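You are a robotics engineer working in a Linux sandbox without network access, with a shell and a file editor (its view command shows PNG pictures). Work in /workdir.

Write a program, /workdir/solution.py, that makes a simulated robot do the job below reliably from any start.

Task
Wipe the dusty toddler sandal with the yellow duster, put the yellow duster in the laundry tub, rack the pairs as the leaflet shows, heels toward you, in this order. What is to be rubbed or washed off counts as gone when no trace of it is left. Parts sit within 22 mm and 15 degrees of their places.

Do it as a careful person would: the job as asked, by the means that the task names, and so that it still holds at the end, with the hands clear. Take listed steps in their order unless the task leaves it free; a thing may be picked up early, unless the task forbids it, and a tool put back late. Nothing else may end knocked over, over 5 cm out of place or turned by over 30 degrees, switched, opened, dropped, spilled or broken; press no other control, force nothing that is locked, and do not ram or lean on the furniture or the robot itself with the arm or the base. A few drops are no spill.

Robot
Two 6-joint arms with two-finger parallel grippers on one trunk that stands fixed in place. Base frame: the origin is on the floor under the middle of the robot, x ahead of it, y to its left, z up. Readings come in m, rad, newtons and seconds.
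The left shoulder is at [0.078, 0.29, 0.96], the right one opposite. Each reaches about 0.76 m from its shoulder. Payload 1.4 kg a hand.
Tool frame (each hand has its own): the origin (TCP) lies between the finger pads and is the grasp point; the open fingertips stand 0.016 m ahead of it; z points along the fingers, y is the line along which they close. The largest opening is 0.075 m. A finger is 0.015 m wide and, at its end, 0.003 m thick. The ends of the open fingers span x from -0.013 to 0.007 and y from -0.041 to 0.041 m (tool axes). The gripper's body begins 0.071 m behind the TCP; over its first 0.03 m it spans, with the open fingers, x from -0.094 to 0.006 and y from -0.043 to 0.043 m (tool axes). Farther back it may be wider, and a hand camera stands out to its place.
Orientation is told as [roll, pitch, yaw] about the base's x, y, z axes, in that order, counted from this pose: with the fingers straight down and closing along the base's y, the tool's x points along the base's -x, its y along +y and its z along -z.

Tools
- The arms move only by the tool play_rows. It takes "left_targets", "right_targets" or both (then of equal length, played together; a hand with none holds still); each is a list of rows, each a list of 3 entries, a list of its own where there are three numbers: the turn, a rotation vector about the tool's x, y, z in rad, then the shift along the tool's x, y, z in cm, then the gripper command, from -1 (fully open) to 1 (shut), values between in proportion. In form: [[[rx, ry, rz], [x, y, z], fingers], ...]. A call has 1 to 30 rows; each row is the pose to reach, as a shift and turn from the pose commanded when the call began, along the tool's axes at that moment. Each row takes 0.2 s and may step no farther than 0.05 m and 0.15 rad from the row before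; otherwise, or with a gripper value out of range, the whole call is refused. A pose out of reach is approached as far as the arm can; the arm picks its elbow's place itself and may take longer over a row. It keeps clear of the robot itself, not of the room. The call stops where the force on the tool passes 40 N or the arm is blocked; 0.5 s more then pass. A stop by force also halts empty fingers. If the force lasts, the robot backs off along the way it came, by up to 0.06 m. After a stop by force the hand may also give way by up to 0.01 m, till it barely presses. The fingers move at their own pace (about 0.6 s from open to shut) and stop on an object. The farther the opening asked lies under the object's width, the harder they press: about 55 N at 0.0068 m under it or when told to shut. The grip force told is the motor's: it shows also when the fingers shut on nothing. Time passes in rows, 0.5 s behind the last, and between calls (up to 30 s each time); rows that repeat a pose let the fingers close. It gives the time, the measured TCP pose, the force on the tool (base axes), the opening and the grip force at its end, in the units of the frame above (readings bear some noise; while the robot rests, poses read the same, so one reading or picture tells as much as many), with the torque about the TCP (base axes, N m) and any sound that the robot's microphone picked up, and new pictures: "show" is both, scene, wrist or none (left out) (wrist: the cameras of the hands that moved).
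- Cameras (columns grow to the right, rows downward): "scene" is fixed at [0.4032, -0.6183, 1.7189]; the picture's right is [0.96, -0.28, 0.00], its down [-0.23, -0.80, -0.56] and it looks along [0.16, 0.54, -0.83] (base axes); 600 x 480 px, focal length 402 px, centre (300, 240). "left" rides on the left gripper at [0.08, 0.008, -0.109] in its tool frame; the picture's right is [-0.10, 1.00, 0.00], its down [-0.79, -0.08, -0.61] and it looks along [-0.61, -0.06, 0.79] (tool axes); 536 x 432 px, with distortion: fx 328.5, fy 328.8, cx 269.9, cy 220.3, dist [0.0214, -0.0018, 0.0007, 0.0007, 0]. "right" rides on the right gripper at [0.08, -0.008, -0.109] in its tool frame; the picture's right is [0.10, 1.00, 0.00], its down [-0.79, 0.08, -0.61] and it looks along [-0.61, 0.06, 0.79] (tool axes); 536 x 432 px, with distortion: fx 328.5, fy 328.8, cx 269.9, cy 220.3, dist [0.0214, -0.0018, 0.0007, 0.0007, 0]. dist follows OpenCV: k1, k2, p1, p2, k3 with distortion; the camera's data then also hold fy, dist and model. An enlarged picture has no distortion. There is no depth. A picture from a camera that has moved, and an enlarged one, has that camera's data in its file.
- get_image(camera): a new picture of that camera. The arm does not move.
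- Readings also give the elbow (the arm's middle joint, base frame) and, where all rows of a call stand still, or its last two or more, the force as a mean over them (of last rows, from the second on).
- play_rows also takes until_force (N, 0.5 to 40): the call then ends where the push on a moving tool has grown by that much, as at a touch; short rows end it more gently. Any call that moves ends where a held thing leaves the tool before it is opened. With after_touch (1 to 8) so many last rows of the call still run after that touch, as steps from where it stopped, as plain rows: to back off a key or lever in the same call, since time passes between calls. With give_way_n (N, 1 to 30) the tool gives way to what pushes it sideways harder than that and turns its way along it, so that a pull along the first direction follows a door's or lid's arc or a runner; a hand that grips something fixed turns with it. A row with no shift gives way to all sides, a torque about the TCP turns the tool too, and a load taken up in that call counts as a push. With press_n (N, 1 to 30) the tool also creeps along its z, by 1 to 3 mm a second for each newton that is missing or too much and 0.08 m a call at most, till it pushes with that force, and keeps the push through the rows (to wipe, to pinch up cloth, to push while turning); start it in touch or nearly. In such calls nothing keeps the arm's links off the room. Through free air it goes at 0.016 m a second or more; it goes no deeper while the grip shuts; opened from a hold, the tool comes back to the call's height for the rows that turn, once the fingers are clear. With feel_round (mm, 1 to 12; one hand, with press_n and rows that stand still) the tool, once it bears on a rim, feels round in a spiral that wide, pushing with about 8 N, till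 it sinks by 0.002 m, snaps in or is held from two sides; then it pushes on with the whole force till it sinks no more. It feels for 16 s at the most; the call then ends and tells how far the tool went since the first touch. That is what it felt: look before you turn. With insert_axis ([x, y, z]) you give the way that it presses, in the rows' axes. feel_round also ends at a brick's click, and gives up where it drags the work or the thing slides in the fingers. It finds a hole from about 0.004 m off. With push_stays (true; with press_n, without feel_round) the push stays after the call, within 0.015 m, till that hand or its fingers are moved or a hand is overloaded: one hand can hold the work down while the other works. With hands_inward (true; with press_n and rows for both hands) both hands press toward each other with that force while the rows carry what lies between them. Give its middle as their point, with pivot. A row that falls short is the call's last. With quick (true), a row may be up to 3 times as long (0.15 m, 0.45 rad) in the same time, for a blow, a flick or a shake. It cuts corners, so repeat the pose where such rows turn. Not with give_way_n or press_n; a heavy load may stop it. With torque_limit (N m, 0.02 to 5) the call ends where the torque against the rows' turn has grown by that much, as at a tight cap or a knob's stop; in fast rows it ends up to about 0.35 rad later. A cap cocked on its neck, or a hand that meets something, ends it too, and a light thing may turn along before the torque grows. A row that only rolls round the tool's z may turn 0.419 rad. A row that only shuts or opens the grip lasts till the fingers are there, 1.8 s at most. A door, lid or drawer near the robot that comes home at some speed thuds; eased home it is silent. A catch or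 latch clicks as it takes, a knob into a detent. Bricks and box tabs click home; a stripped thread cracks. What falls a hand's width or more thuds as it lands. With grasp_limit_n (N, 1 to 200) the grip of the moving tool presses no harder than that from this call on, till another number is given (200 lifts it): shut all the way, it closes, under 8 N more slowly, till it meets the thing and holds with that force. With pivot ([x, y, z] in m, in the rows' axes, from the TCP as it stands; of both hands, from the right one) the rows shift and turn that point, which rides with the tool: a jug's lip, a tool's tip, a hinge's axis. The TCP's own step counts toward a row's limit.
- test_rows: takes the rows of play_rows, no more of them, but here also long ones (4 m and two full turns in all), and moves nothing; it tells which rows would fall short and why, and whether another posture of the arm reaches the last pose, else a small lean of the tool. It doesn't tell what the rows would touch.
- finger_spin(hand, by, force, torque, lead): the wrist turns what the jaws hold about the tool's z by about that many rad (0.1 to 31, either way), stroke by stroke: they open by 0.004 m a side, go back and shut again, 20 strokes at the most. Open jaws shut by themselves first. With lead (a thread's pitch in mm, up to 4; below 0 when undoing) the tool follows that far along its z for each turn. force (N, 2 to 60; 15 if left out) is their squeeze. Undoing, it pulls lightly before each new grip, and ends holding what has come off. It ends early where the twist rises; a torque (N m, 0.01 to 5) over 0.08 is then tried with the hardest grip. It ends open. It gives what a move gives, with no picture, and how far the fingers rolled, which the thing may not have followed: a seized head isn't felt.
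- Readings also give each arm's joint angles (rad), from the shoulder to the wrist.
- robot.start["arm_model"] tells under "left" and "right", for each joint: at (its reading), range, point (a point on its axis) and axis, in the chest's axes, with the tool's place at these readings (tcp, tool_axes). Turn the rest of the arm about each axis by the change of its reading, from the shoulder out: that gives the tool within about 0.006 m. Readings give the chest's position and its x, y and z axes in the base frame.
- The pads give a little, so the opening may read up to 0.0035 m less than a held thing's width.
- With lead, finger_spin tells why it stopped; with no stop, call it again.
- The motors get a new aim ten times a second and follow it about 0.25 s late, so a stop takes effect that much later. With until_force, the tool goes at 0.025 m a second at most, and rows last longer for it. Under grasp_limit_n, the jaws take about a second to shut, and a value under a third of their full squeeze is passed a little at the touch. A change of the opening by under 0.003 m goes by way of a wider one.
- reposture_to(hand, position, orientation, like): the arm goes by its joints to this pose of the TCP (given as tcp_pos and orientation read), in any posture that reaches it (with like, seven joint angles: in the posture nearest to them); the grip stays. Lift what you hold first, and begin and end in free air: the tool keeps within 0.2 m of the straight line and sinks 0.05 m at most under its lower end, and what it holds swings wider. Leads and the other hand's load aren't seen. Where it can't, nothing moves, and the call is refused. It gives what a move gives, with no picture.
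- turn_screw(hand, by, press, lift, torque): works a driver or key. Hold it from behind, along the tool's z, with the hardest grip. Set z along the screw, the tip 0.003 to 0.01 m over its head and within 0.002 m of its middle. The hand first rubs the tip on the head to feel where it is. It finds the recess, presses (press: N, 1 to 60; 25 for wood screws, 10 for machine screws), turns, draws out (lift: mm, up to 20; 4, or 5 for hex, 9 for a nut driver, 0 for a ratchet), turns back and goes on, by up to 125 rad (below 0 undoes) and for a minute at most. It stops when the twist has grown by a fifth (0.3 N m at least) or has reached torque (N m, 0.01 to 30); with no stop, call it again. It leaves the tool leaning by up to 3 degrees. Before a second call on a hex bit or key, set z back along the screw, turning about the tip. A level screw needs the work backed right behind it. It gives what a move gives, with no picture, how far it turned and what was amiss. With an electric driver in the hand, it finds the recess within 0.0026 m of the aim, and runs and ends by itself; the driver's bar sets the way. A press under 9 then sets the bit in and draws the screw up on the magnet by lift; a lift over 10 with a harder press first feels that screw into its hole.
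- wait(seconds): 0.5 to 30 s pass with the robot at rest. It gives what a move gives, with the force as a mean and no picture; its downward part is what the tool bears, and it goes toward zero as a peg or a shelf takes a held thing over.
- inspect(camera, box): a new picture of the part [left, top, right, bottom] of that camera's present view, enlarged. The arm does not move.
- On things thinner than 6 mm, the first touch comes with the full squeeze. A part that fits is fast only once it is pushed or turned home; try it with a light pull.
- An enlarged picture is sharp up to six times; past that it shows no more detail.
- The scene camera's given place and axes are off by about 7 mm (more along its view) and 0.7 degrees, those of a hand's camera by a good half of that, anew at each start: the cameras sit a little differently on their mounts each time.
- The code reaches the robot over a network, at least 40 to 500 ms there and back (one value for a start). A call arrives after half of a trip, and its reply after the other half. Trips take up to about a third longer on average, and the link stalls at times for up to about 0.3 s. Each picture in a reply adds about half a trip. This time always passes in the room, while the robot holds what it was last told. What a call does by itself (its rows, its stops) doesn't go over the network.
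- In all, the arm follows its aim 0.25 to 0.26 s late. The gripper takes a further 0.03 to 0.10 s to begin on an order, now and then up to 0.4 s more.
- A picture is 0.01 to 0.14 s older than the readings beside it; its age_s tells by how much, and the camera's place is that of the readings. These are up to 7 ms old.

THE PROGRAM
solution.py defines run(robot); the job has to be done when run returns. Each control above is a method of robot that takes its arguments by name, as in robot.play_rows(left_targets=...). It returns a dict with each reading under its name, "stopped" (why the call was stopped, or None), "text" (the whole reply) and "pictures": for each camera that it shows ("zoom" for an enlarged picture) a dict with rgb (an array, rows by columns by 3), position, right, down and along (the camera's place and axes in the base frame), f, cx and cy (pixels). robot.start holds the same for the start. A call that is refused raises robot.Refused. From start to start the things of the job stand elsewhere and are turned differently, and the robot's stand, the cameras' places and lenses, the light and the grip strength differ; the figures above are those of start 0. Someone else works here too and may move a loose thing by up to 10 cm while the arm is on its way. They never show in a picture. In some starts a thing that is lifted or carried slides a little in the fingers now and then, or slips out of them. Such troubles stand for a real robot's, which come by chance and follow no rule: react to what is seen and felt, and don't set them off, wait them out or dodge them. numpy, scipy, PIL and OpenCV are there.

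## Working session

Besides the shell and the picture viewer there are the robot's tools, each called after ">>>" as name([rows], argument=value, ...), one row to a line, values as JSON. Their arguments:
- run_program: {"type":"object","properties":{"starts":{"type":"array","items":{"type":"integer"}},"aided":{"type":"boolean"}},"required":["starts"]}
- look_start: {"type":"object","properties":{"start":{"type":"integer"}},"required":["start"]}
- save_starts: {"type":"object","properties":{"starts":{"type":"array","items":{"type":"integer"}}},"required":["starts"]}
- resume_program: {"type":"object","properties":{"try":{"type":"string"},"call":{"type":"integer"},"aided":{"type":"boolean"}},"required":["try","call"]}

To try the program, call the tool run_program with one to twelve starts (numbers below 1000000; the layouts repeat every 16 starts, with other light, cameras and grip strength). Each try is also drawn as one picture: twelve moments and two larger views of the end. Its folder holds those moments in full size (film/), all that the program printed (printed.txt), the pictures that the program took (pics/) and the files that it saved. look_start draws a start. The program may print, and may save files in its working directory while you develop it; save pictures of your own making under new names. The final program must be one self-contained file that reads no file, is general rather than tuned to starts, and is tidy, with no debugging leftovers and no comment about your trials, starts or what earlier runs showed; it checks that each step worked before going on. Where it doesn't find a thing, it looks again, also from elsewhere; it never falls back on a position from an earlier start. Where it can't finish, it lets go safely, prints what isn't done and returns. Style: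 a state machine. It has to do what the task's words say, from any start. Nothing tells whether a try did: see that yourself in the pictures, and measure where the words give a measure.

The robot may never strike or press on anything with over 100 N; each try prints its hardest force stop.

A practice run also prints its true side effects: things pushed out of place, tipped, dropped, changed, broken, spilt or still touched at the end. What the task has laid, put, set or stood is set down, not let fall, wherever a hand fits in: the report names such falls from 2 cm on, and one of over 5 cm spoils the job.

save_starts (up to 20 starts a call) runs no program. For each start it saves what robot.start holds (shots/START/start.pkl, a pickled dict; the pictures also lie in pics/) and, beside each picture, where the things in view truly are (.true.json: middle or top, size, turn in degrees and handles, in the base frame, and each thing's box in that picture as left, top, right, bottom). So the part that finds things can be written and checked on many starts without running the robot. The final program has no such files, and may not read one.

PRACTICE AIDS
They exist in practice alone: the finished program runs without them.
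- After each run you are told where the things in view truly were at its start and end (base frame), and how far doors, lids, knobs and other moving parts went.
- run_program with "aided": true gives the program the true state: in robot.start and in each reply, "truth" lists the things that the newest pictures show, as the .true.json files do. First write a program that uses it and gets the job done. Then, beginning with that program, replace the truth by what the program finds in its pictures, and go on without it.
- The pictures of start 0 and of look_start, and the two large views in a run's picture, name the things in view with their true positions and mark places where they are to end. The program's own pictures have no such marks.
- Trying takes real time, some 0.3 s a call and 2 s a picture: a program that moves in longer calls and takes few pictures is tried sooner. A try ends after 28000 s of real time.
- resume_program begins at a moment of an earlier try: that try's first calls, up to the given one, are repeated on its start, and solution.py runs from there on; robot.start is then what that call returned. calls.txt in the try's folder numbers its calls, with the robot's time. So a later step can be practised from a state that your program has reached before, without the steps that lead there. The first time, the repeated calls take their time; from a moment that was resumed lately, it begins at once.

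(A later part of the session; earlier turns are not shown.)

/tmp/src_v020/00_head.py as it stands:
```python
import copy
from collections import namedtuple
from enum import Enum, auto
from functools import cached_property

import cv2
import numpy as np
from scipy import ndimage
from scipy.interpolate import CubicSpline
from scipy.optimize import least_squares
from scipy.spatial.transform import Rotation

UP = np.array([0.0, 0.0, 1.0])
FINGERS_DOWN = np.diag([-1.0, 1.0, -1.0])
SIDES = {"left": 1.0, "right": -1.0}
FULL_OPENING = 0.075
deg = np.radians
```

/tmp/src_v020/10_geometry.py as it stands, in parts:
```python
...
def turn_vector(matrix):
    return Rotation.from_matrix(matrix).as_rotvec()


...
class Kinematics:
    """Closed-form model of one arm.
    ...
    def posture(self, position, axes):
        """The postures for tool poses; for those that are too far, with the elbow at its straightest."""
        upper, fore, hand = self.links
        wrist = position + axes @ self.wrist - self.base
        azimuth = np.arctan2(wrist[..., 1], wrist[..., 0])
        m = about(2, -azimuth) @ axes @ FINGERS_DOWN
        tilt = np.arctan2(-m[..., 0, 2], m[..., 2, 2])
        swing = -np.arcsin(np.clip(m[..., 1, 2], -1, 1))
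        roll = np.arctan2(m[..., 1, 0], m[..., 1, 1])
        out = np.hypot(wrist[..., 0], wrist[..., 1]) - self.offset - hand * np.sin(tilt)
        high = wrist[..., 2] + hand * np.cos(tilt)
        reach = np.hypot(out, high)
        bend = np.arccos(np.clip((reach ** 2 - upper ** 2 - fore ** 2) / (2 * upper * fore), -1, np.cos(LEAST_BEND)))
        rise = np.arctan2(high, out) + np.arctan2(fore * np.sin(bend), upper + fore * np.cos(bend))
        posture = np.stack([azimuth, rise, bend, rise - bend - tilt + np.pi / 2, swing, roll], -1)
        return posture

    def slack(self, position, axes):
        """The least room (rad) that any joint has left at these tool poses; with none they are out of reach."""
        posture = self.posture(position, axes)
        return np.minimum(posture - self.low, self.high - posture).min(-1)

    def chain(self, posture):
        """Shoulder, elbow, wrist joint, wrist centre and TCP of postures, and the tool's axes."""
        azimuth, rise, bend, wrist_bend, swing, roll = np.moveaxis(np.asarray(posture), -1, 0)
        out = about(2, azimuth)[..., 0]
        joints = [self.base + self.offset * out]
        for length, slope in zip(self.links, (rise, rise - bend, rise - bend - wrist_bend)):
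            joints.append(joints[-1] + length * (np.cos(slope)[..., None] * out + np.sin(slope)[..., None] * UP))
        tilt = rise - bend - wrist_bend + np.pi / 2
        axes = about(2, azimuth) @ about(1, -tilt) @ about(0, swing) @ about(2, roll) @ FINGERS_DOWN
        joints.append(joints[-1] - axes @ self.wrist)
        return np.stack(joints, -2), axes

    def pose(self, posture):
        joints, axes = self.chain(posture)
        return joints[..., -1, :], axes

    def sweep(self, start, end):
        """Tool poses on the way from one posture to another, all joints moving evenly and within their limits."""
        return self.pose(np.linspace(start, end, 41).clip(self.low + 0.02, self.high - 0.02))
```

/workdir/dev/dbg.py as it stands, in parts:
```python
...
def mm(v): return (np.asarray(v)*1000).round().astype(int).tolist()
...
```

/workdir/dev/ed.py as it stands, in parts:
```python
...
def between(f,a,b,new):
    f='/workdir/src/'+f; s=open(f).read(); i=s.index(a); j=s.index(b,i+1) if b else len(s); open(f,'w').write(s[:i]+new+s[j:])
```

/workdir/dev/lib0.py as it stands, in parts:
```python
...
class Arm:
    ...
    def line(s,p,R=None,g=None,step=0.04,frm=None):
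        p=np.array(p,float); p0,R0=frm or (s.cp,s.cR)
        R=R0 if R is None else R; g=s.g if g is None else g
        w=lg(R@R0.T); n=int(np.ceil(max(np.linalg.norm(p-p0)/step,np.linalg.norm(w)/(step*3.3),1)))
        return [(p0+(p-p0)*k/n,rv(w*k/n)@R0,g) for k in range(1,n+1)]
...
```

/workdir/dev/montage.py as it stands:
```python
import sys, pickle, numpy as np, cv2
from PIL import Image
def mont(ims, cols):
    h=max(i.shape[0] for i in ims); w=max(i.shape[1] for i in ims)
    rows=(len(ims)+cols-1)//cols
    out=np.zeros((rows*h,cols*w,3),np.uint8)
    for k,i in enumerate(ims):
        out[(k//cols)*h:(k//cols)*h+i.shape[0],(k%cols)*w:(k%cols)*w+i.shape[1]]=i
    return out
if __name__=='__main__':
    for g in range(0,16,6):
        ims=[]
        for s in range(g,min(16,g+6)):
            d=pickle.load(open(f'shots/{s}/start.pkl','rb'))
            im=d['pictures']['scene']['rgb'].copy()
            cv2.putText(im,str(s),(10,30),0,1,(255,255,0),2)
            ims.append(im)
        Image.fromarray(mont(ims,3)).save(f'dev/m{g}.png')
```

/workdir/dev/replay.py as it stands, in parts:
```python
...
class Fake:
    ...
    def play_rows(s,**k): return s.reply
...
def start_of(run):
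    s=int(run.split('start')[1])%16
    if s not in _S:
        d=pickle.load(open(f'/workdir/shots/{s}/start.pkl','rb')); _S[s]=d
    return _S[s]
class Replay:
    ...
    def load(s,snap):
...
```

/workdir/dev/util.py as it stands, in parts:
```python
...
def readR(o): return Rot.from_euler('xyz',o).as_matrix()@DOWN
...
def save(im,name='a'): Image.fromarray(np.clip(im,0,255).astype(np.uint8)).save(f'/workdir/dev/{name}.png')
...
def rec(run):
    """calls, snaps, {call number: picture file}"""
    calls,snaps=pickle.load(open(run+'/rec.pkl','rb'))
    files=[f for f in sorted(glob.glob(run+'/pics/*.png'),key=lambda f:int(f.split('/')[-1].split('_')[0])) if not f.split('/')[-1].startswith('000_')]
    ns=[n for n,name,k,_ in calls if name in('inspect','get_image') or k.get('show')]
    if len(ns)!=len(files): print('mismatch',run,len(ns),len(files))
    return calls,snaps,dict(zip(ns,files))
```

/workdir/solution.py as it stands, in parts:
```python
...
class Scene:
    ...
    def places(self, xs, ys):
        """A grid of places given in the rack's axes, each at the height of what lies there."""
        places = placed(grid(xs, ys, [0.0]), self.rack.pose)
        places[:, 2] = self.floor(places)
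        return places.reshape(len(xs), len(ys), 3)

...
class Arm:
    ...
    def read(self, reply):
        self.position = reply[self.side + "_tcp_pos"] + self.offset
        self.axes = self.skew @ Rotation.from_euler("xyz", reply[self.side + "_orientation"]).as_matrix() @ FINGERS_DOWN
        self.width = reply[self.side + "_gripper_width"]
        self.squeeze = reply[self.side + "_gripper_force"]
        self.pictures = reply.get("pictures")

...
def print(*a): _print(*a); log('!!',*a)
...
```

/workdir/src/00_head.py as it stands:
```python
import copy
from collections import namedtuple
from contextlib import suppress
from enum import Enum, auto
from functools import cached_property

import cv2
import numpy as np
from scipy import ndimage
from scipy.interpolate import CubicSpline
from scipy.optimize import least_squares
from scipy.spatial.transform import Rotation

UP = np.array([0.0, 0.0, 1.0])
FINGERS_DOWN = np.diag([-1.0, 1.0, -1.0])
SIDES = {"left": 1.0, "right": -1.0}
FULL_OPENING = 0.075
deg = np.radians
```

View /workdir/dev/a.png

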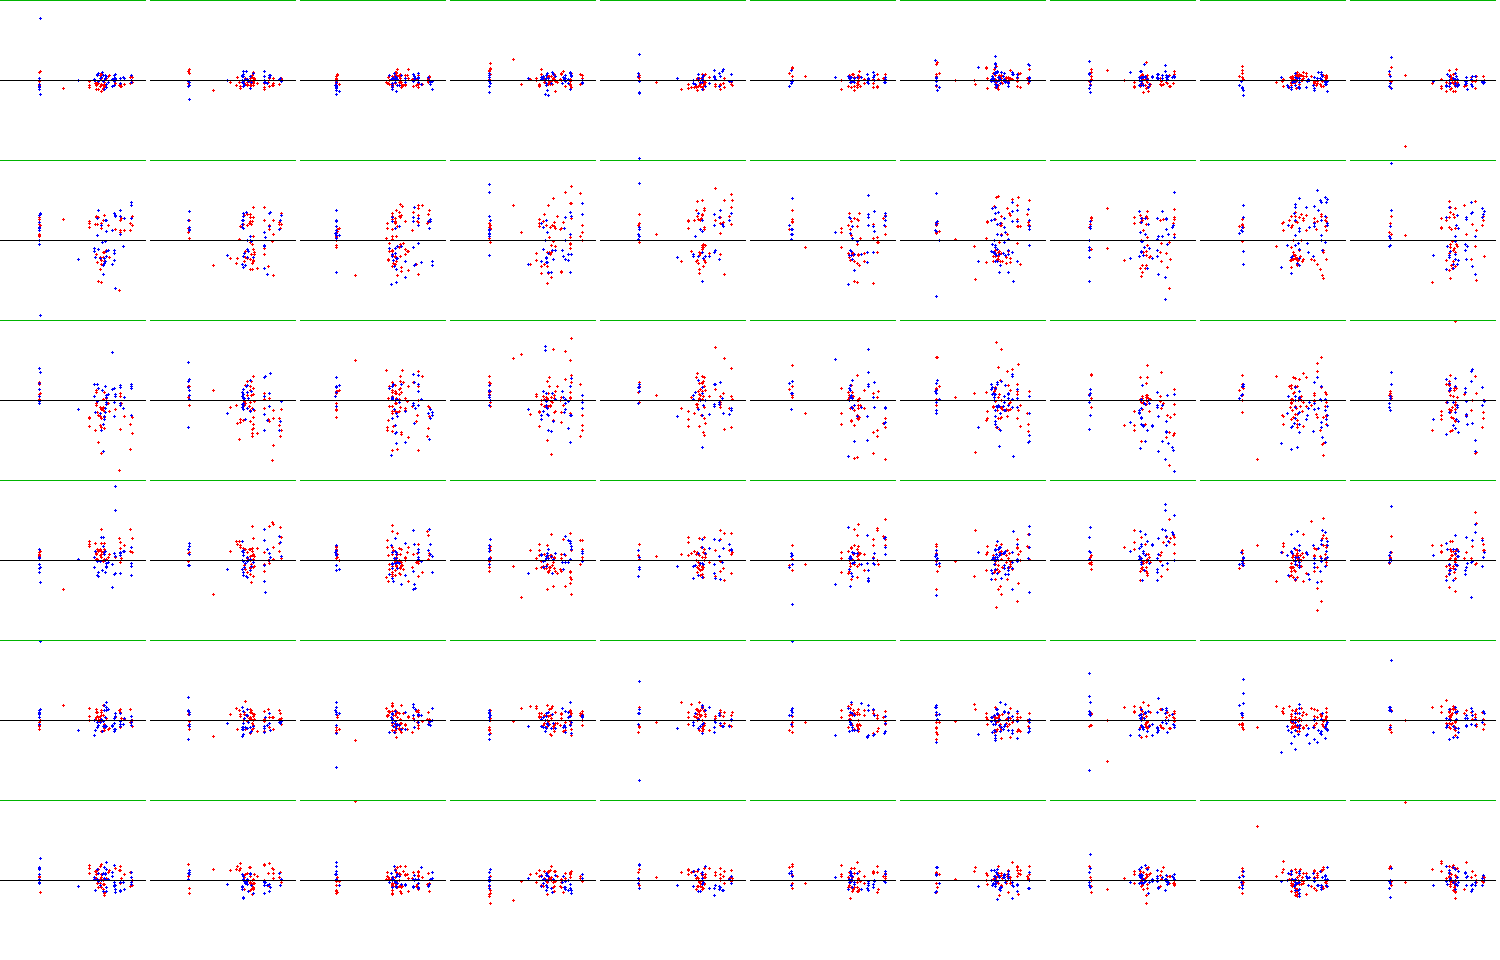

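```bash
cd /workdir; cp -r src dev/src_022
cat > dev/e8.py <<'EOF'

import pickle
def run(robot):
    rng=np.random.default_rng(1); out=[]
    for side in SIDES:
        kin=Kinematics(robot.start["arm_model"][side], np.array(robot.start["chest position"]))
        def rd(r): return np.array(r[side+"_tcp_pos"]),Rotation.from_euler("xyz", r[side+"_orientation"]).as_matrix() @ FINGERS_DOWN
        p,a=rd(robot.start); order=kin.posture(p,a)
        def go(q,step):
            nonlocal order
            p0,a0=kin.pose(order); n=min(30,max(1,int(np.ceil(np.abs(q-order).max()/step))))
            P,A=kin.pose(np.linspace(order,q,n+1)[1:])
            rows=[[t.tolist(),s.tolist(),-1] for t,s in zip(turn_vector(a0.T@A),100*(P-p0)@a0)]
            r=robot.play_rows(**{side+"_targets":rows}); order=q
            out.append((side,q,kin.posture(*rd(r)),np.array(r[side+"_joint angles"]),r['stopped'],n))
        s=SIDES[side]
        for base in ([0.1*s,1.3,1.5,1.0,0,0],[0.1*s,0.9,1.0,0.7,0.2,0.3],[0.1*s,0.65,0.65,0.7,-0.2,-0.3]):
            base=np.array(base); go(base,0.035)
            for i in range(24):
                size=(0.07,0.03,0.012)[i%3]
                go(np.clip(order+rng.normal(size=6)*size,base-.12,base+.12),(0.03,0.012)[i%2])
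        go(np.array([s*1.15,1.5,1.6,1.45,0,0]),0.04)
    pickle.dump(out,open('e8.pkl','wb'))
EOF
cat src/00_head.py src/10_geometry.py dev/e8.py > solution.py; python3 - <<'EOF'
import sys; sys.path.insert(0,'/workdir/dev')
exec(open('/workdir/dev/replay.py').read())
st=start_of('start0'); kin=Kinematics(st['arm_model']['left'],np.array(st['chest position']))
print(kin.low,kin.high,kin.links,kin.wrist,kin.base,kin.offset)
for b in ([0.1,1.3,1.5,1.0,0,0],[0.1,0.9,1.0,0.7,0.2,0.3],[0.1,0.65,0.65,0.7,-0.2,-0.3]): print(kin.pose(np.array(b))[0],kin.pose(np.array(b)+[0,-.12,.12,.12,0,0])[0],kin.pose(np.array(b)+[0,0,-.12,-.12,0,0])[0])
EOF
```

```text
[-1.7453 -0.4887  0.25   -1.2956 -1.5359 -2.0595] [1.7453 3.1067 2.8142 1.7761 1.5359 2.0595] [np.float64(0.2640028219546148), np.float64(0.2522400642245398), np.float64(0.07403863478239743)] [-0.044   0.     -0.1663] [0.0601 0.3001 0.96  ] 0.02000024999843753
[0.442  0.3384 0.9243] [0.3659 0.3308 0.8559] [0.5017 0.3444 0.9721]
[0.627  0.3773 0.9404] [0.5582 0.3704 0.8251] [0.6719 0.3819 1.0089]
[0.6975 0.3437 0.9332] [0.6325 0.3371 0.8039] [0.7353 0.3475 1.0059]
```

```bash
cd /workdir; sed -i 's/0.65,0.65,0.7,-0.2/0.78,0.65,0.8,-0.2/' dev/e8.py; cat src/00_head.py src/10_geometry.py dev/e8.py > solution.py
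```

```text
(no output)
```

>>> run_program(starts=[18,28,30,17], aided=true)

```text
start 18: the program ran to its end; ended at 223 s after 152 calls; force stops 0; side effects: none; picture: runs/023_start18/film.png
truly, at the start (base frame, m): yellow duster middle [0.732, 0.449, 0.751]; dusty toddler sandal middle [0.525, 0.122, 0.763], turned -79.0 degrees; tub top [0.784, -0.41, 0.744], turned -99.0 degrees; toddler clog middle [0.524, 0.219, 0.765], turned -89.0 degrees; toddler clog middle [0.528, 0.456, 0.765], turned 26.0 degrees; toddler sandal middle [0.543, -0.097, 0.763], turned -86.0 degrees; toddler trainer middle [0.533, -0.205, 0.775], turned -77.0 degrees; toddler trainer middle [0.534, 0.301, 0.775], turned -100.0 degrees; toddler slip-on middle [0.511, -0.378, 0.767], turned -68.0 degrees; toddler slip-on middle [0.522, -0.001, 0.767], turned 78.0 degrees
truly, at the end (base frame, m): yellow duster middle [0.732, 0.449, 0.751]; dusty toddler sandal middle [0.525, 0.122, 0.763], turned -79.0 degrees; tub top [0.784, -0.41, 0.744], turned -99.0 degrees; toddler clog middle [0.524, 0.219, 0.765], turned -89.0 degrees; toddler clog middle [0.528, 0.456, 0.765], turned 26.0 degrees; toddler sandal middle [0.543, -0.097, 0.763], turned -86.0 degrees; toddler trainer middle [0.533, -0.205, 0.775], turned -77.0 degrees; toddler trainer middle [0.534, 0.301, 0.775], turned -100.0 degrees; toddler slip-on middle [0.511, -0.378, 0.767], turned -68.0 degrees; toddler slip-on middle [0.522, -0.001, 0.767], turned 78.0 degrees

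start 28: the program ran to its end; ended at 247 s after 152 calls; force stops 0; side effects: none; picture: runs/023_start28/film.png
truly, at the start (base frame, m): yellow duster middle [0.732, 0.449, 0.751]; dusty toddler sandal middle [0.528, 0.122, 0.763], turned -102.0 degrees; tub top [0.783, -0.384, 0.744], turned -95.0 degrees; toddler clog middle [0.527, 0.219, 0.765], turned -90.0 degrees; toddler clog middle [0.58, 0.52, 0.765], turned -35.0 degrees; toddler sandal middle [0.52, -0.12, 0.763], turned 76.0 degrees; toddler trainer middle [0.538, -0.22, 0.775], turned -84.0 degrees; toddler trainer middle [0.53, 0.297, 0.775], turned -85.0 degrees; toddler slip-on middle [0.522, -0.379, 0.767], turned 86.0 degrees; toddler slip-on middle [0.528, 0.004, 0.767], turned -83.0 degrees
truly, at the end (base frame, m): yellow duster middle [0.732, 0.449, 0.751]; dusty toddler sandal middle [0.528, 0.122, 0.763], turned -102.0 degrees; tub top [0.783, -0.384, 0.744], turned -95.0 degrees; toddler clog middle [0.527, 0.219, 0.765], turned -90.0 degrees; toddler clog middle [0.58, 0.52, 0.765], turned -35.0 degrees; toddler sandal middle [0.52, -0.12, 0.763], turned 76.0 degrees; toddler trainer middle [0.538, -0.22, 0.775], turned -84.0 degrees; toddler trainer middle [0.53, 0.297, 0.775], turned -85.0 degrees; toddler slip-on middle [0.522, -0.379, 0.767], turned 86.0 degrees; toddler slip-on middle [0.528, 0.004, 0.767], turned -83.0 degrees

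start 30: the program ran to its end; ended at 243 s after 152 calls; force stops 0; side effects: none; picture: runs/023_start30/film.png
truly, at the start (base frame, m): yellow duster middle [0.682, 0.399, 0.751]; dusty toddler sandal middle [0.472, 0.073, 0.763], turned -84.0 degrees; tub top [0.673, -0.444, 0.744], turned -95.0 degrees; toddler clog middle [0.469, 0.179, 0.765], turned -75.0 degrees; toddler clog middle [0.541, 0.473, 0.765], turned -63.0 degrees; toddler sandal middle [0.487, -0.162, 0.763], turned -88.0 degrees; toddler trainer middle [0.455, -0.293, 0.775], turned -100.0 degrees; toddler trainer middle [0.492, 0.295, 0.775], turned -109.0 degrees; toddler slip-on middle [0.482, -0.424, 0.767], turned -138.0 degrees; toddler slip-on middle [0.481, -0.071, 0.767], turned 90.0 degrees; toddler shoe rack middle [0.671, 0.0, 0.771], turned -90.0 degrees
truly, at the end (base frame, m): yellow duster middle [0.682, 0.399, 0.751]; dusty toddler sandal middle [0.472, 0.073, 0.763], turned -84.0 degrees; tub top [0.673, -0.444, 0.744], turned -95.0 degrees; toddler clog middle [0.469, 0.179, 0.765], turned -75.0 degrees; toddler clog middle [0.541, 0.473, 0.765], turned -63.0 degrees; toddler sandal middle [0.487, -0.162, 0.763], turned -88.0 degrees; toddler trainer middle [0.455, -0.293, 0.775], turned -100.0 degrees; toddler trainer middle [0.492, 0.295, 0.775], turned -109.0 degrees; toddler slip-on middle [0.482, -0.424, 0.767], turned -138.0 degrees; toddler slip-on middle [0.481, -0.071, 0.767], turned 90.0 degrees

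start 17: the program ran to its end; ended at 231 s after 152 calls; force stops 0; side effects: none; picture: runs/023_start17/film.png
truly, at the start (base frame, m): yellow duster middle [0.732, 0.449, 0.751]; dusty toddler sandal middle [0.529, 0.118, 0.763], turned -88.0 degrees; tub top [0.75, -0.403, 0.744], turned -61.0 degrees; toddler clog middle [0.549, 0.209, 0.765], turned -90.0 degrees; toddler clog middle [0.545, 0.459, 0.765], turned 58.0 degrees; toddler sandal middle [0.531, -0.112, 0.763], turned -94.0 degrees; toddler trainer middle [0.527, -0.207, 0.775], turned -99.0 degrees; toddler trainer middle [0.542, 0.339, 0.775], turned -99.0 degrees; toddler slip-on middle [0.467, -0.333, 0.767], turned 44.0 degrees; toddler slip-on middle [0.515, -0.019, 0.767], turned -92.0 degrees
truly, at the end (base frame, m): yellow duster middle [0.732, 0.449, 0.751]; dusty toddler sandal middle [0.529, 0.118, 0.763], turned -88.0 degrees; tub top [0.75, -0.403, 0.744], turned -61.0 degrees; toddler clog middle [0.549, 0.209, 0.765], turned -90.0 degrees; toddler clog middle [0.545, 0.459, 0.765], turned 58.0 degrees; toddler sandal middle [0.531, -0.112, 0.763], turned -94.0 degrees; toddler trainer middle [0.527, -0.207, 0.775], turned -99.0 degrees; toddler trainer middle [0.542, 0.339, 0.775], turned -99.0 degrees; toddler slip-on middle [0.467, -0.333, 0.767], turned 44.0 degrees; toddler slip-on middle [0.515, -0.019, 0.767], turned -92.0 degrees
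```

```bash
cd /workdir; cat > dev/t_e8.py <<'EOF'
import sys; sys.path.insert(0,'/workdir/dev')
from util import *
im=np.full((6*170,4*380,3),255,np.uint8)
for c,run in enumerate(sorted(glob.glob('runs/023_*'))):
    O=pickle.load(open(run+'/e8.pkl','rb'))
    for side,col in (('left',(255,0,0)),('right',(0,0,255))):
        o=[x for x in O if x[0]==side]; C=np.array([x[1] for x in o]); Q=np.array([x[2] for x in o]); JA=np.array([x[3] for x in o])[:,[0,1,3,4,5,6]]
        sg=np.sign([np.corrcoef(Q[:,j],JA[:,j])[0,1] for j in range(6)]); 
        if c==0: print('my posture vs joint readings sd',mm:=((Q-JA*sg).std(0)*1000).round(1),sg)
        dq=Q[1:]-Q[:-1]; L=(C-Q)[1:]; want=C[1:]-Q[:-1]
        for j in range(6):
            for w,l in zip(want[:,j],L[:,j]): cv2.circle(im,(int(c*380+190+np.clip(w,-.1,.1)*1800),int(j*170+85-l*2000)),2,col,-1)
            cv2.line(im,(c*380,j*170+85),(c*380+370,j*170+85),(0,0,0)); cv2.line(im,(c*380,j*170),(c*380+370,j*170),(0,180,0))
        up=[L[dq[:,j]>.008,j] for j in range(6)]; dn=[L[dq[:,j]<-.008,j] for j in range(6)]
        print(run[-2:],side[0],'b',np.round([500*(np.median(u)-np.median(d)) for u,d in zip(up,dn)],1),'sag',np.round([500*(np.median(u)+np.median(d)) for u,d in zip(up,dn)],1),'sd',np.round([500*(u.std()+d.std()) for u,d in zip(up,dn)],1))
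save(im)
EOF
python3 dev/t_e8.py
```

```text
my posture vs joint readings sd [0.7 1.2 2.4 2.  0.9 0.8] [-1. -1.  1.  1.  1.  1.]
17 l b [ 3.5 12.   4.3  3.1  4.7  5. ] sag [ 1.6  1.4  0.4 -0.9 -1.1 -0.7] sd [1.8 3.3 9.9 6.7 3.  2.1]
my posture vs joint readings sd [0.7 1.2 2.1 1.7 1.1 0.8] [ 1. -1.  1.  1. -1. -1.]
17 r b [ 4.1 10.7  5.   5.8  5.3  5.6] sag [-0.3  0.1 -2.3  1.7  1.3 -0.9] sd [1.6 5.  6.9 6.2 2.5 2.2]
18 l b [ 4.1 12.6  1.7  3.5  4.1  5.2] sag [-0.2  0.3 -5.4 -0.5 -0.9 -0.2] sd [1.6 2.9 7.3 4.9 2.9 2.7]
18 r b [ 3.9 12.   3.5  4.4  5.5  4.2] sag [ 1.1  1.2 -1.6 -0.3  0.4 -0.3] sd [1.6 5.2 8.3 5.6 2.7 2. ]
28 l b [ 3.  12.5  4.5  3.6  4.4  4.5] sag [ 0.   1.2 -3.2  0.5 -1.6  0.7] sd [1.3 4.2 7.9 6.6 3.  2.7]
28 r b [ 3.1 13.1  5.3  7.1  5.4  5.3] sag [ 0.9  1.  -1.4 -0.9  0.5 -0.5] sd [1.6 3.7 6.8 6.1 2.6 2.3]
30 l b [ 3.3 11.8  4.5  2.4  4.4  5.1] sag [ 0.1 -0.5 -5.9  2.5 -0.2 -0.8] sd [1.4 5.9 8.2 6.2 3.3 2.3]
30 r b [ 3.8 13.   3.6  5.   6.3  4.5] sag [ 0.2  0.6 -2.8 -1.7  1.1 -1. ] sd [1.2 4.5 5.4 4.5 3.1 2.1]
```

View /workdir/dev/a.png

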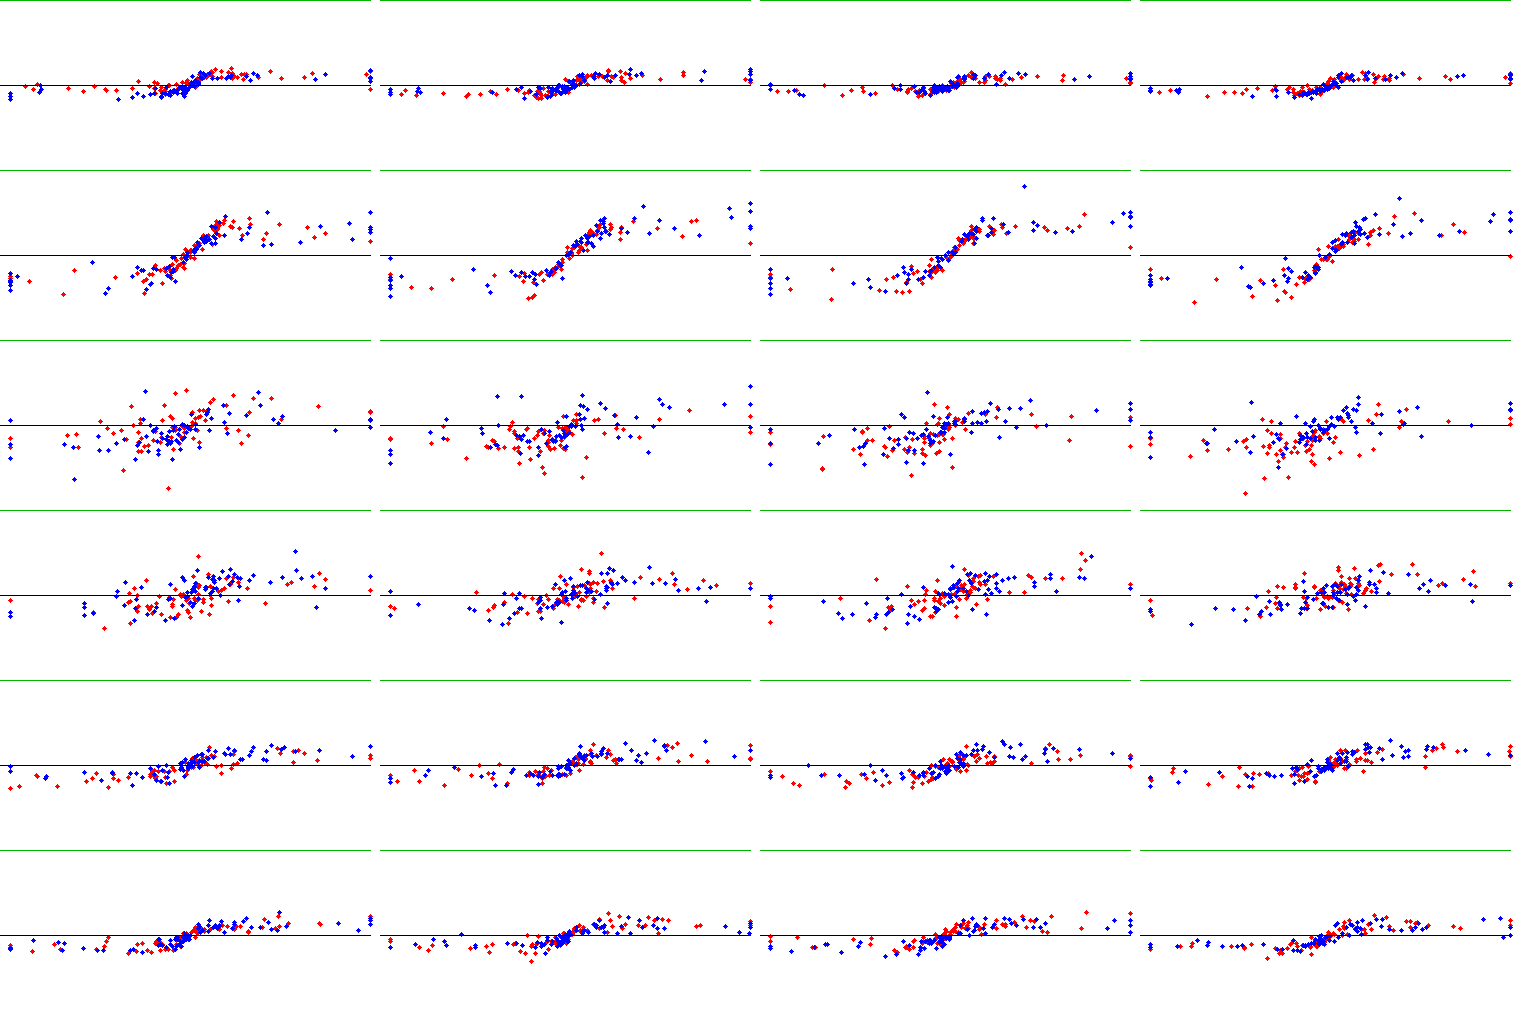

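```bash
cd /workdir; cat > dev/t_e8b.py <<'EOF'
import sys; sys.path.insert(0,'/workdir/dev')
exec(open('/workdir/dev/replay.py').read())
X=[]
for c,run in enumerate(sorted(glob.glob('runs/023_*'))):
    O=pickle.load(open(run+'/e8.pkl','rb')); st=start_of(run)
    for side in SIDES:
        kin=Kinematics(st['arm_model'][side],np.array(st['chest position']))
        o=[x for x in O if x[0]==side]
        for i in range(1,len(o)-1): X.append((kin,o[i-1][1],o[i-1][2],o[i][1],o[i][2],o[i][5],i//25))
C0,Q0,C,Q=[np.array([x[k] for x in X]) for k in (1,2,3,4)]; G=np.array([x[6] for x in X]); N=np.array([x[5] for x in X])
kin=X[0][0]
def err(q): return 1000*(kin.pose(q)[0]-kin.pose(Q)[0])
def model(p): return np.clip(Q0,C-p[6:12]-p[:6],C-p[6:12]+p[:6])
def soft(p): w=C-p[6:12]-Q0; return C-p[6:12]-p[:6]*np.tanh(w/p[:6]*p[12])
print('no model',err(C).std(0),np.abs(err(C)).max(0))
for m in (model,soft):
    r=least_squares(lambda p:np.r_[err(m(p)).ravel(),100*(m(p)-Q).ravel()],np.r_[.0035,.012,.004,.004,.005,.005,np.zeros(6),1]); print((1000*r.x).round(1))
    for g in range(3): e=err(m(r.x))[G==g]; print(g,e.mean(0).round(1),e.std(0).round(1),np.abs(e).max(0).round(1))
res=Q-soft(r.x); print(np.corrcoef(res.T).round(2))
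V=(C-C0)/N[:,None]; L=C-soft(r.x)
for j in (1,2,3):
    A=np.c_[V[:,1:4],L[:,1:4],(C0-Q0)[:,1:4],np.ones(len(V))]; b=np.linalg.lstsq(A,res[:,j],rcond=None)[0]; print(j,b.round(3),res[:,j].std(),(res[:,j]-A@b).std())
EOF
python3 dev/t_e8b.py
```

```text
no model [1.7022 1.9761 5.8551] [ 5.7078  4.7796 17.4144]
[   3.5   13.     5.6    3.7    4.2    4.4    0.3    1.    -1.9   -0.6   -0.2   -0.  1000. ]
0 [-0.2 -0.1 -0.3] [1.  0.7 1.3] [2.7 2.3 4.2]
1 [0.1 0.1 0.2] [0.9 0.8 1.8] [3.3 2.1 6. ]
2 [-0.1 -0.   0.2] [0.9 0.9 2.7] [ 2.3  3.6 10.4]
[  3.6  14.1   5.8   3.9   4.7   4.7   0.4   1.   -2.3  -0.3  -0.3  -0.1 925.4]
0 [-0.2 -0.  -0.3] [0.9 0.7 1.3] [2.7 2.  4.2]
1 [0.  0.1 0.1] [0.9 0.8 1.7] [3.2 2.3 6. ]
2 [-0.1 -0.   0.3] [0.9 0.9 2.5] [2.4 3.1 9.9]
[[ 1.    0.07  0.04 -0.03 -0.48 -0.22]
 [ 0.07  1.    0.54 -0.43  0.06  0.09]
 [ 0.04  0.54  1.   -0.72  0.06  0.07]
 [-0.03 -0.43 -0.72  1.   -0.05 -0.09]
 [-0.48  0.06  0.06 -0.05  1.    0.22]
 [-0.22  0.09  0.07 -0.09  0.22  1.  ]]
1 [ 0.019 -0.055 -0.013 -0.05   0.111  0.068  0.062 -0.04  -0.047  0.   ] 0.0035037246471155427 0.0034170576044930475
2 [-0.041 -0.159 -0.02  -0.063  0.345  0.282  0.043 -0.108 -0.088  0.001] 0.006570366671568072 0.006309981601954573
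3 [ 0.05   0.024 -0.222  0.042 -0.105  0.247 -0.023  0.049 -0.026 -0.001] 0.005193892642303817 0.004886775950285039
```

```bash
cd /workdir; cat > dev/t_joint4.py <<'EOF'
exec(open('/workdir/dev/t_joint3.py').read().split('def feats')[0])
def run(F,N,Qn,verbose=False):
    E=[]; X=[]
    for _,side,Y,Q,J,T,rows in S:
        x=np.zeros(15); P=np.diag(F**2)
        for i in range(len(Y)):
            A=np.c_[J[i],np.eye(6,3),T[i]]; P=P+np.diag(Qn**2); Sg=A@P@A.T+np.diag(N**2); e=Y[i]-A@x
            if i>0: E.append(np.r_[e,e@np.linalg.solve(Sg,e),i])
            K=P@A.T@np.linalg.inv(Sg); x=x+K@e; P=P-K@Sg@K.T
        X.append(x)
    E=np.array(E); print((1000*E[:,:6].std(0)).round(1),mm(np.abs(E[:,:6]).max(0)),'chi',E[:,6].mean().round(1),'early',(1000*E[E[:,7]<4,:3].std(0)).round(1))
    if verbose: print((1000*np.array(X)).std(0).round(1),(1000*np.array(X)).mean(0).round(1))
F=np.array([0.012,0.003,0.003,0.05,0.03,0.03]+[0.012,0.012,0.006]+[0.003]*3+[0.005]*3); N=np.array([.001]*3+[.005]*3); Z=np.zeros(15)
run(F,N,Z,True)
for q in (.0005,.001,.002): run(F,N,np.r_[Z[:6],[q]*3,Z[:6]])
run(F,N,F*.05); run(F,N,F*.1)
F2=F.copy(); F2[1:3]=.01; run(F2,N,Z,True); run(F2,N,F2*.05)
F2=F.copy(); F2[9:]=1e-5; run(F2,N,F2*.05)
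F2=F.copy(); F2[12:]=1e-5; run(F2,N,F2*.05)
EOF
python3 dev/t_joint4.py
```

```text
[1.4 1.5 1.7 6.2 6.1 5. ] [7, 9, 7, 35, 36, 24] chi 8.5 early [1.8 1.4 2.3]
[ 7.7  1.7  2.3 43.6 26.5 27.1  9.3  2.6  2.5  1.4  1.5  1.6  3.9  5.1  0.8] [-2.  -3.3  0.9 23.1  6.5 -3.1  6.  -0.1 -2.6  1.1 -0.3 -4.2 -1.4 -7.9  0.1]
[1.4 1.5 1.7 6.3 6.1 5. ] [7, 9, 7, 35, 36, 24] chi 6.8 early [1.8 1.4 2.3]
[1.5 1.5 1.7 6.3 6.1 4.9] [8, 9, 7, 36, 36, 24] chi 5.7 early [1.8 1.4 2.3]
[1.6 1.6 1.8 6.3 6.1 4.9] [7, 9, 8, 36, 36, 24] chi 4.5 early [1.8 1.5 2.4]
[1.5 1.5 1.7 6.1 6.  4.8] [7, 9, 7, 33, 36, 24] chi 5.9 early [1.8 1.4 2.3]
[1.6 1.5 1.7 6.2 6.  4.7] [7, 9, 7, 32, 36, 24] chi 4.2 early [1.8 1.4 2.3]
[1.5 1.5 1.7 6.2 6.1 5. ] [7, 9, 7, 35, 36, 24] chi 8.2 early [1.8 1.4 2.3]
[ 7.6  4.7  7.2 44.9 26.5 27.2  9.1  2.5  2.7  1.5  1.5  1.5  3.9  5.3  0.8] [-2.1 -7.5 -0.  20.5  6.5 -3.1  5.7 -0.2 -0.8  1.2 -0.2 -4.2 -1.5 -8.5  0.1]
[1.5 1.5 1.7 6.1 6.  4.8] [7, 8, 7, 33, 36, 24] chi 5.6 early [1.8 1.4 2.3]
[1.7 1.5 1.8 6.7 6.2 4.8] [8, 10, 7, 35, 37, 24] chi 7.9 early [1.9 1.6 2.3]
[1.5 1.6 1.7 6.7 6.2 4.7] [7, 8, 7, 35, 37, 24] chi 6.6 early [1.8 1.4 2.3]
```

```bash
cd /workdir; cat >> dev/t_joint4.py <<'EOF'
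M=np.array([s[6][0]['mount'] for s in S]); print('mount mean',1000*M.mean(0),'sd',1000*M.std(0))
# batch: total camera shift in tool axes with no finger information
for use in (0,1):
  X=[]
  for _,side,Y,Q,J,T,rows in S:
    F3=F.copy(); F3[9:12]=.01; F3[12:]=.01
    Y2=Y+np.c_[np.array([r['axes']@r['mount'] for r in rows]),np.zeros((len(Y),3))]*(1-use)
    A=(np.concatenate([J,np.tile(np.eye(6,3),(len(Y),1,1)),T],2)/N[:,None]).reshape(-1,15)
    X.append(np.linalg.solve(A.T@A+np.diag(F3**-2),A.T@(Y2/N).ravel()))
  X=np.array(X); print(use,(1000*X.mean(0)).round(1),(1000*X.std(0)).round(1))
  if not use: print(np.c_[1000*X[:,9:12],1000*M].round())
EOF
python3 dev/t_joint4.py | tail -24
```

```text
[1.5 1.6 1.7 6.7 6.2 4.7] [7, 8, 7, 35, 37, 24] chi 6.6 early [1.8 1.4 2.3]
mount mean [-0.75 -0.1   1.4 ] sd [3.7666 2.4114 3.1686]
0 [-2.  -3.5  0.7 23.9  6.3 -2.9  6.4 -0.2 -2.9  0.3 -0.3 -3.3 -1.6 -9.2  0.3] [ 7.8  1.8  2.2 43.9 26.2 25.2  9.4  3.1  2.6  4.6  3.   4.3  4.9  6.2  2.8]
[[ -5.  -5.  -1.  -5.  -3.   4.]
 [ -3.  -3.  -5.  -3.  -2.   3.]
 [ -2.   3.   2.  -2.   2.   4.]
 [  5.   0.  -6.   0.   3.  -1.]
 [  8.   2.  -7.   6.   1.  -1.]
 [ -2.  -2.   0.  -4.  -1.   5.]
 [  3.  -2.  -3.   4.  -2.   2.]
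 [ -1.   2.   1.  -2.   2.   4.]
 [  6.   3.  -5.   4.   2.  -1.]
 [  5.  -5.  -4.   2.  -3.   0.]
 [ -6.   2.   1.  -6.   1.   2.]
 [  2.  -2.  -4.   1.  -3.   0.]
 [  1.  -3.  -1.  -2.  -2.   4.]
 [ -5.   3.  -3.  -7.   3.   1.]
 [  3.   6. -10.   2.   4.  -3.]
 [ -4.  -3.  -2.  -3.  -2.   2.]
 [  0.  -1. -14.   0.  -4.  -6.]
 [ -4.  -3.   3.  -5.   2.   6.]
 [ -4.   3.   1.  -1.   0.   6.]
 [  9.  -0. -10.   6.   0.  -3.]]
1 [-2.  -3.5  0.7 23.9  6.3 -2.9  6.3 -0.2 -2.9  1.1 -0.2 -4.7 -1.6 -9.2  0.3] [ 7.8  1.8  2.2 43.9 26.2 25.2  9.4  3.2  2.6  1.7  2.   1.8  4.9  6.2  2.8]
```

```bash
cd /workdir; cat > dev/slides.py <<'EOF'
import sys,re; sys.path.insert(0,'/workdir/dev')
from util import *
for run in sorted(glob.glob(sys.argv[1])):
    try: calls,snaps=pickle.load(open(run+'/rec.pkl','rb'))
    except Exception: continue
    out=[]; n=0
    for side in('left','right'):
        seq=[]
        for c in calls+[(0,'',{}, {side+'_gripper_width':0,side+'_gripper_force':0,side+'_tcp_pos':0})]:
            r=c[3]
            if side+'_tcp_pos' not in r: continue
            if r[side+'_gripper_force']>25 and r[side+'_gripper_width']>.015:
                T=[t for t in r.get('truth') or [] if 'toddler' in t['name'] and 'rack' not in t['name']]
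                if not T: continue
                p=np.array(r[side+'_tcp_pos']); t=min(T,key=lambda t:np.linalg.norm(np.array(t['centre'])-p))
                A=readR(r[side+'_orientation']); seq.append((c[0],(np.array(t['centre'])-p)@A*1000,r[side+'_gripper_width']*1000,t['tilt'],t['name'][-7:],t['yaw']-np.degrees(np.arctan2(-A[0,1],A[1,1]))))
            elif seq:
                n+=1; d=[np.linalg.norm(s[1]-seq[0][1]) for s in seq]
                if max(d)>float(sys.argv[2]) or np.ptp([s[2] for s in seq])>.5: out.append(f"   {side} {seq[0][4]} #{seq[0][0]} "+' '.join(f"{(s[1]-seq[0][1]).round().astype(int).tolist()}w{s[2]:.1f}T{s[3]}" for s in [seq[i] for i in sorted({0,int(np.argmax(d)),len(seq)-1})]))
                seq=[]
    print(run[-7:],n,'carries'); print('\n'.join(out)) if out else None
EOF
python3 dev/slides.py 'runs/022_*' 7
```

```text
start16 11 carries
   right  sandal #217 [0, 0, 0]w44.2T0 [10, 12, -2]w44.2T2 [9, 11, -3]w44.2T1
   right trainer #264 [0, 0, 0]w43.7T0 [11, -6, 1]w43.7T3 [3, -7, 1]w43.7T2
   right trainer #310 [0, 0, 0]w43.4T0 [8, 9, -4]w43.4T3 [6, 8, -5]w43.4T2
   right slip-on #336 [0, 0, 0]w43.6T0 [-3, -7, 2]w43.6T1 [-3, -7, 2]w43.4T1
   right slip-on #357 [0, 0, 0]w43.5T0 [14, -9, 5]w43.5T3 [11, -7, 3]w43.5T3
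   right slip-on #380 [0, 0, 0]w43.8T0 [13, 8, -3]w43.8T3 [9, 8, -2]w43.8T2
start17 11 carries
start18 13 carries
   right trainer #364 [0, 0, 0]w43.3T0 [-6, 0, -5]w43.3T1
start19 12 carries
   right trainer #271 [0, 0, 0]w43.6T0 [10, -3, 32]w37.9T0 [10, -2, 30]w37.0T0
start22 10 carries
   right trainer #293 [0, 0, 0]w43.6T0 [4, 7, -5]w43.6T2 [1, 6, -5]w43.6T2
   right slip-on #317 [0, 0, 0]w43.6T0 [6, -8, 7]w43.2T1 [5, -7, 6]w43.2T1
start23 11 carries
   left er clog #124 [0, 0, 0]w47.0T0 [3, -7, -2]w46.8T2
   left er clog #148 [0, 0, 0]w46.4T0 [-6, 7, 4]w46.4T1 [-5, 7, 1]w46.4T1
   left er clog #173 [0, 0, 0]w47.0T0 [18, 7, 1]w47.0T3 [16, 5, 2]w47.0T2
   left  sandal #195 [0, 0, 0]w44.4T0 [12, -3, 3]w44.9T3 [3, -4, -1]w44.9T1
   left  sandal #216 [0, 0, 0]w44.5T0 [8, -8, -4]w44.5T3 [6, -7, -3]w44.5T3
   left trainer #261 [0, 0, 0]w43.4T0 [0, 9, 1]w43.4T1
   right trainer #281 [0, 0, 0]w42.5T0 [9, 3, 2]w42.5T3 [6, 2, 1]w42.5T2
   right slip-on #303 [0, 0, 0]w43.6T0 [6, -3, -7]w43.6T2 [6, -4, -8]w43.6T2
   right slip-on #323 [0, 0, 0]w43.1T0 [10, 8, 3]w43.1T4 [9, 8, 2]w43.1T2
start28 16 carries
   left  sandal #250 [0, 0, 0]w43.9T0 [0, 3, 10]w43.9T5 [0, 4, 10]w43.9T5
start29 12 carries
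   left er clog #143 [0, 0, 0]w47.8T0 [3, -8, 0]w47.8T2 [2, -7, 0]w47.8T1
   left er clog #166 [0, 0, 0]w46.1T0 [1, 4, 10]w46.1T0 [0, 4, 9]w46.1T1
   left  sandal #201 [0, 0, 0]w44.1T0 [9, -6, 1]w44.1T2 [6, -7, -2]w44.1T1
   left  sandal #224 [0, 0, 0]w44.2T0 [10, -6, -1]w44.2T3 [7, -6, -3]w44.2T2
   left trainer #271 [0, 0, 0]w43.7T0 [-2, 7, 1]w43.7T2
   right trainer #249 [0, 0, 0]w43.6T0 [5, 5, 1]w43.6T3 [4, 3, 0]w43.3T2
   right trainer #294 [0, 0, 0]w43.3T0 [-5, -4, -4]w43.3T2 [-5, -3, -4]w43.3T1
   right slip-on #365 [0, 0, 0]w44.6T0 [-6, -5, 2]w44.6T2 [-7, -5, 1]w44.6T3
   right slip-on #387 [0, 0, 0]w43.9T0 [-10, -1, -6]w43.9T2
start30 15 carries
   left er clog #145 [0, 0, 0]w47.1T0 [23, -9, 5]w47.1T3 [11, -11, -2]w47.1T2
   left er clog #191 [0, 0, 0]w47.3T0 [13, 21, 6]w47.3T4 [1, 19, 1]w47.3T4
   left  sandal #216 [0, 0, 0]w44.5T0 [37, -1, 9]w44.5T5 [13, -8, -2]w44.5T2
   left  sandal #252 [0, 0, 0]w44.3T0 [20, -10, -2]w44.3T4 [18, -10, -4]w44.3T4
   left trainer #352 [0, 0, 0]w43.4T0 [-2, 16, 0]w43.4T4
   right trainer #300 [0, 0, 0]w43.0T0 [6, -7, 0]w42.3T2 [5, -7, 0]w42.3T2
   right trainer #374 [0, 0, 0]w44.1T0 [13, 13, 0]w43.6T6 [10, 12, -1]w43.6T4
   right slip-on #401 [0, 0, 0]w43.4T0 [5, -7, 3]w43.4T2 [4, -6, 3]w43.4T2
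   right slip-on #425 [0, 0, 0]w44.1T0 [11, 23, -5]w44.1T1
   right slip-on #451 [0, 0, 0]w43.2T0 [27, 6, -1]w43.2T4 [22, 8, 1]w43.2T3
start31 11 carries
   left er clog #166 [0, 0, 0]w46.8T0 [-6, -8, -1]w46.8T3
   left er clog #193 [0, 0, 0]w46.8T0 [-1, 7, -2]w46.8T2 [-1, 6, -2]w46.8T2
   left  sandal #240 [0, 0, 0]w44.0T0 [-10, -7, -7]w43.9T3 [4, -3, -2]w43.9T1
   right trainer #265 [0, 0, 0]w42.6T0 [9, -4, 4]w42.6T3 [1, -4, 3]w42.6T2
   right trainer #312 [0, 0, 0]w43.7T0 [7, 6, -4]w43.7T2 [4, 3, -4]w43.7T2
   right slip-on #357 [0, 0, 0]w43.1T0 [9, -2, 1]w43.1T2 [9, -2, 0]w43.1T1
   right slip-on #380 [0, 0, 0]w43.5T0 [6, 6, -3]w43.5T2 [5, 5, -2]w43.5T2
```

```bash
cd /workdir; cat dev/ed.py; cat > /tmp/edit1.py <<'EOF'
exec(open('/workdir/dev/ed.py').read())
between('10_geometry',"    def slack(self, position, axes):","    def chain(",'''    def slack(self, posture):
        """The least room (rad) that any joint has left; with none a pose is out of reach."""
        return np.minimum(posture - self.low, self.high - posture).min(-1)

    def limited(self, posture):
        return posture.clip(self.low + 0.02, self.high - 0.02)

''')
s=open('/workdir/src/10_geometry.py').read()
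s=s[:s.index("    def sweep(self")].rstrip()+"\n\n\n"
s=s.replace('''        posture = np.stack([azimuth, rise, bend, rise - bend - tilt + np.pi / 2, swing, roll], -1)
        return posture''','''        return np.stack([azimuth, rise, bend, rise - bend - tilt + np.pi / 2, swing, roll], -1)''')
open('/workdir/src/10_geometry.py','w').write(s)
EOF
python3 /tmp/edit1.py; tail -32 src/10_geometry.py
```

```text
def sub(f,a,b,n=1):
    f='/workdir/src/'+f; s=open(f).read(); assert s.count(a)>=1,(f,a); assert n!=1 or s.count(a)==1,(f,a,s.count(a)); open(f,'w').write(s.replace(a,b))
def between(f,a,b,new):
    f='/workdir/src/'+f; s=open(f).read(); i=s.index(a); j=s.index(b,i+1) if b else len(s); open(f,'w').write(s[:i]+new+s[j:])
        reach = np.hypot(out, high)
        bend = np.arccos(np.clip((reach ** 2 - upper ** 2 - fore ** 2) / (2 * upper * fore), -1, np.cos(LEAST_BEND)))
        rise = np.arctan2(high, out) + np.arctan2(fore * np.sin(bend), upper + fore * np.cos(bend))
        posture = np.stack([azimuth, rise, bend, rise - bend - tilt + np.pi / 2, swing, roll], -1)
        return posture

    def slack(self, position, axes):
        """The least room (rad) that any joint has left at these tool poses; with none they are out of reach."""
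        posture = self.posture(position, axes)
        return np.minimum(posture - self.low, self.high - posture).min(-1)

    def chain(self, posture):
        """Shoulder, elbow, wrist joint, wrist centre and TCP of postures, and the tool's axes."""
        azimuth, rise, bend, wrist_bend, swing, roll = np.moveaxis(np.asarray(posture), -1, 0)
        out = about(2, azimuth)[..., 0]
        joints = [self.base + self.offset * out]
        for length, slope in zip(self.links, (rise, rise - bend, rise - bend - wrist_bend)):
            joints.append(joints[-1] + length * (np.cos(slope)[..., None] * out + np.sin(slope)[..., None] * UP))
        tilt = rise - bend - wrist_bend + np.pi / 2
        axes = about(2, azimuth) @ about(1, -tilt) @ about(0, swing) @ about(2, roll) @ FINGERS_DOWN
        joints.append(joints[-1] - axes @ self.wrist)
        return np.stack(joints, -2), axes

    def pose(self, posture):
        joints, axes = self.chain(posture)
        return joints[..., -1, :], axes

    def sweep(self, start, end):
        """Tool poses on the way from one posture to another, all joints moving evenly and within their limits."""
        return self.pose(np.linspace(start, end, 41).clip(self.low + 0.02, self.high - 0.02))

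Traceback (most recent call last):
  File "/tmp/edit1.py", line 2, in <module>
    between('10_geometry',"    def slack(self, position, axes):","    def chain(",'''    def slack(self, posture):
    ~~~~~~~^^^^^^^^^^^^^^^^^^^^^^^^^^^^^^^^^^^^^^^^^^^^^^^^^^^^^^^^^^^^^^^^^^^^^^^^^^^^^^^^^^^^^^^^^^^^^^^^^^^^^^^
  File "<string>", line 4, in between
FileNotFoundError: [Errno 2] No such file or directory: '/workdir/src/10_geometry'
```

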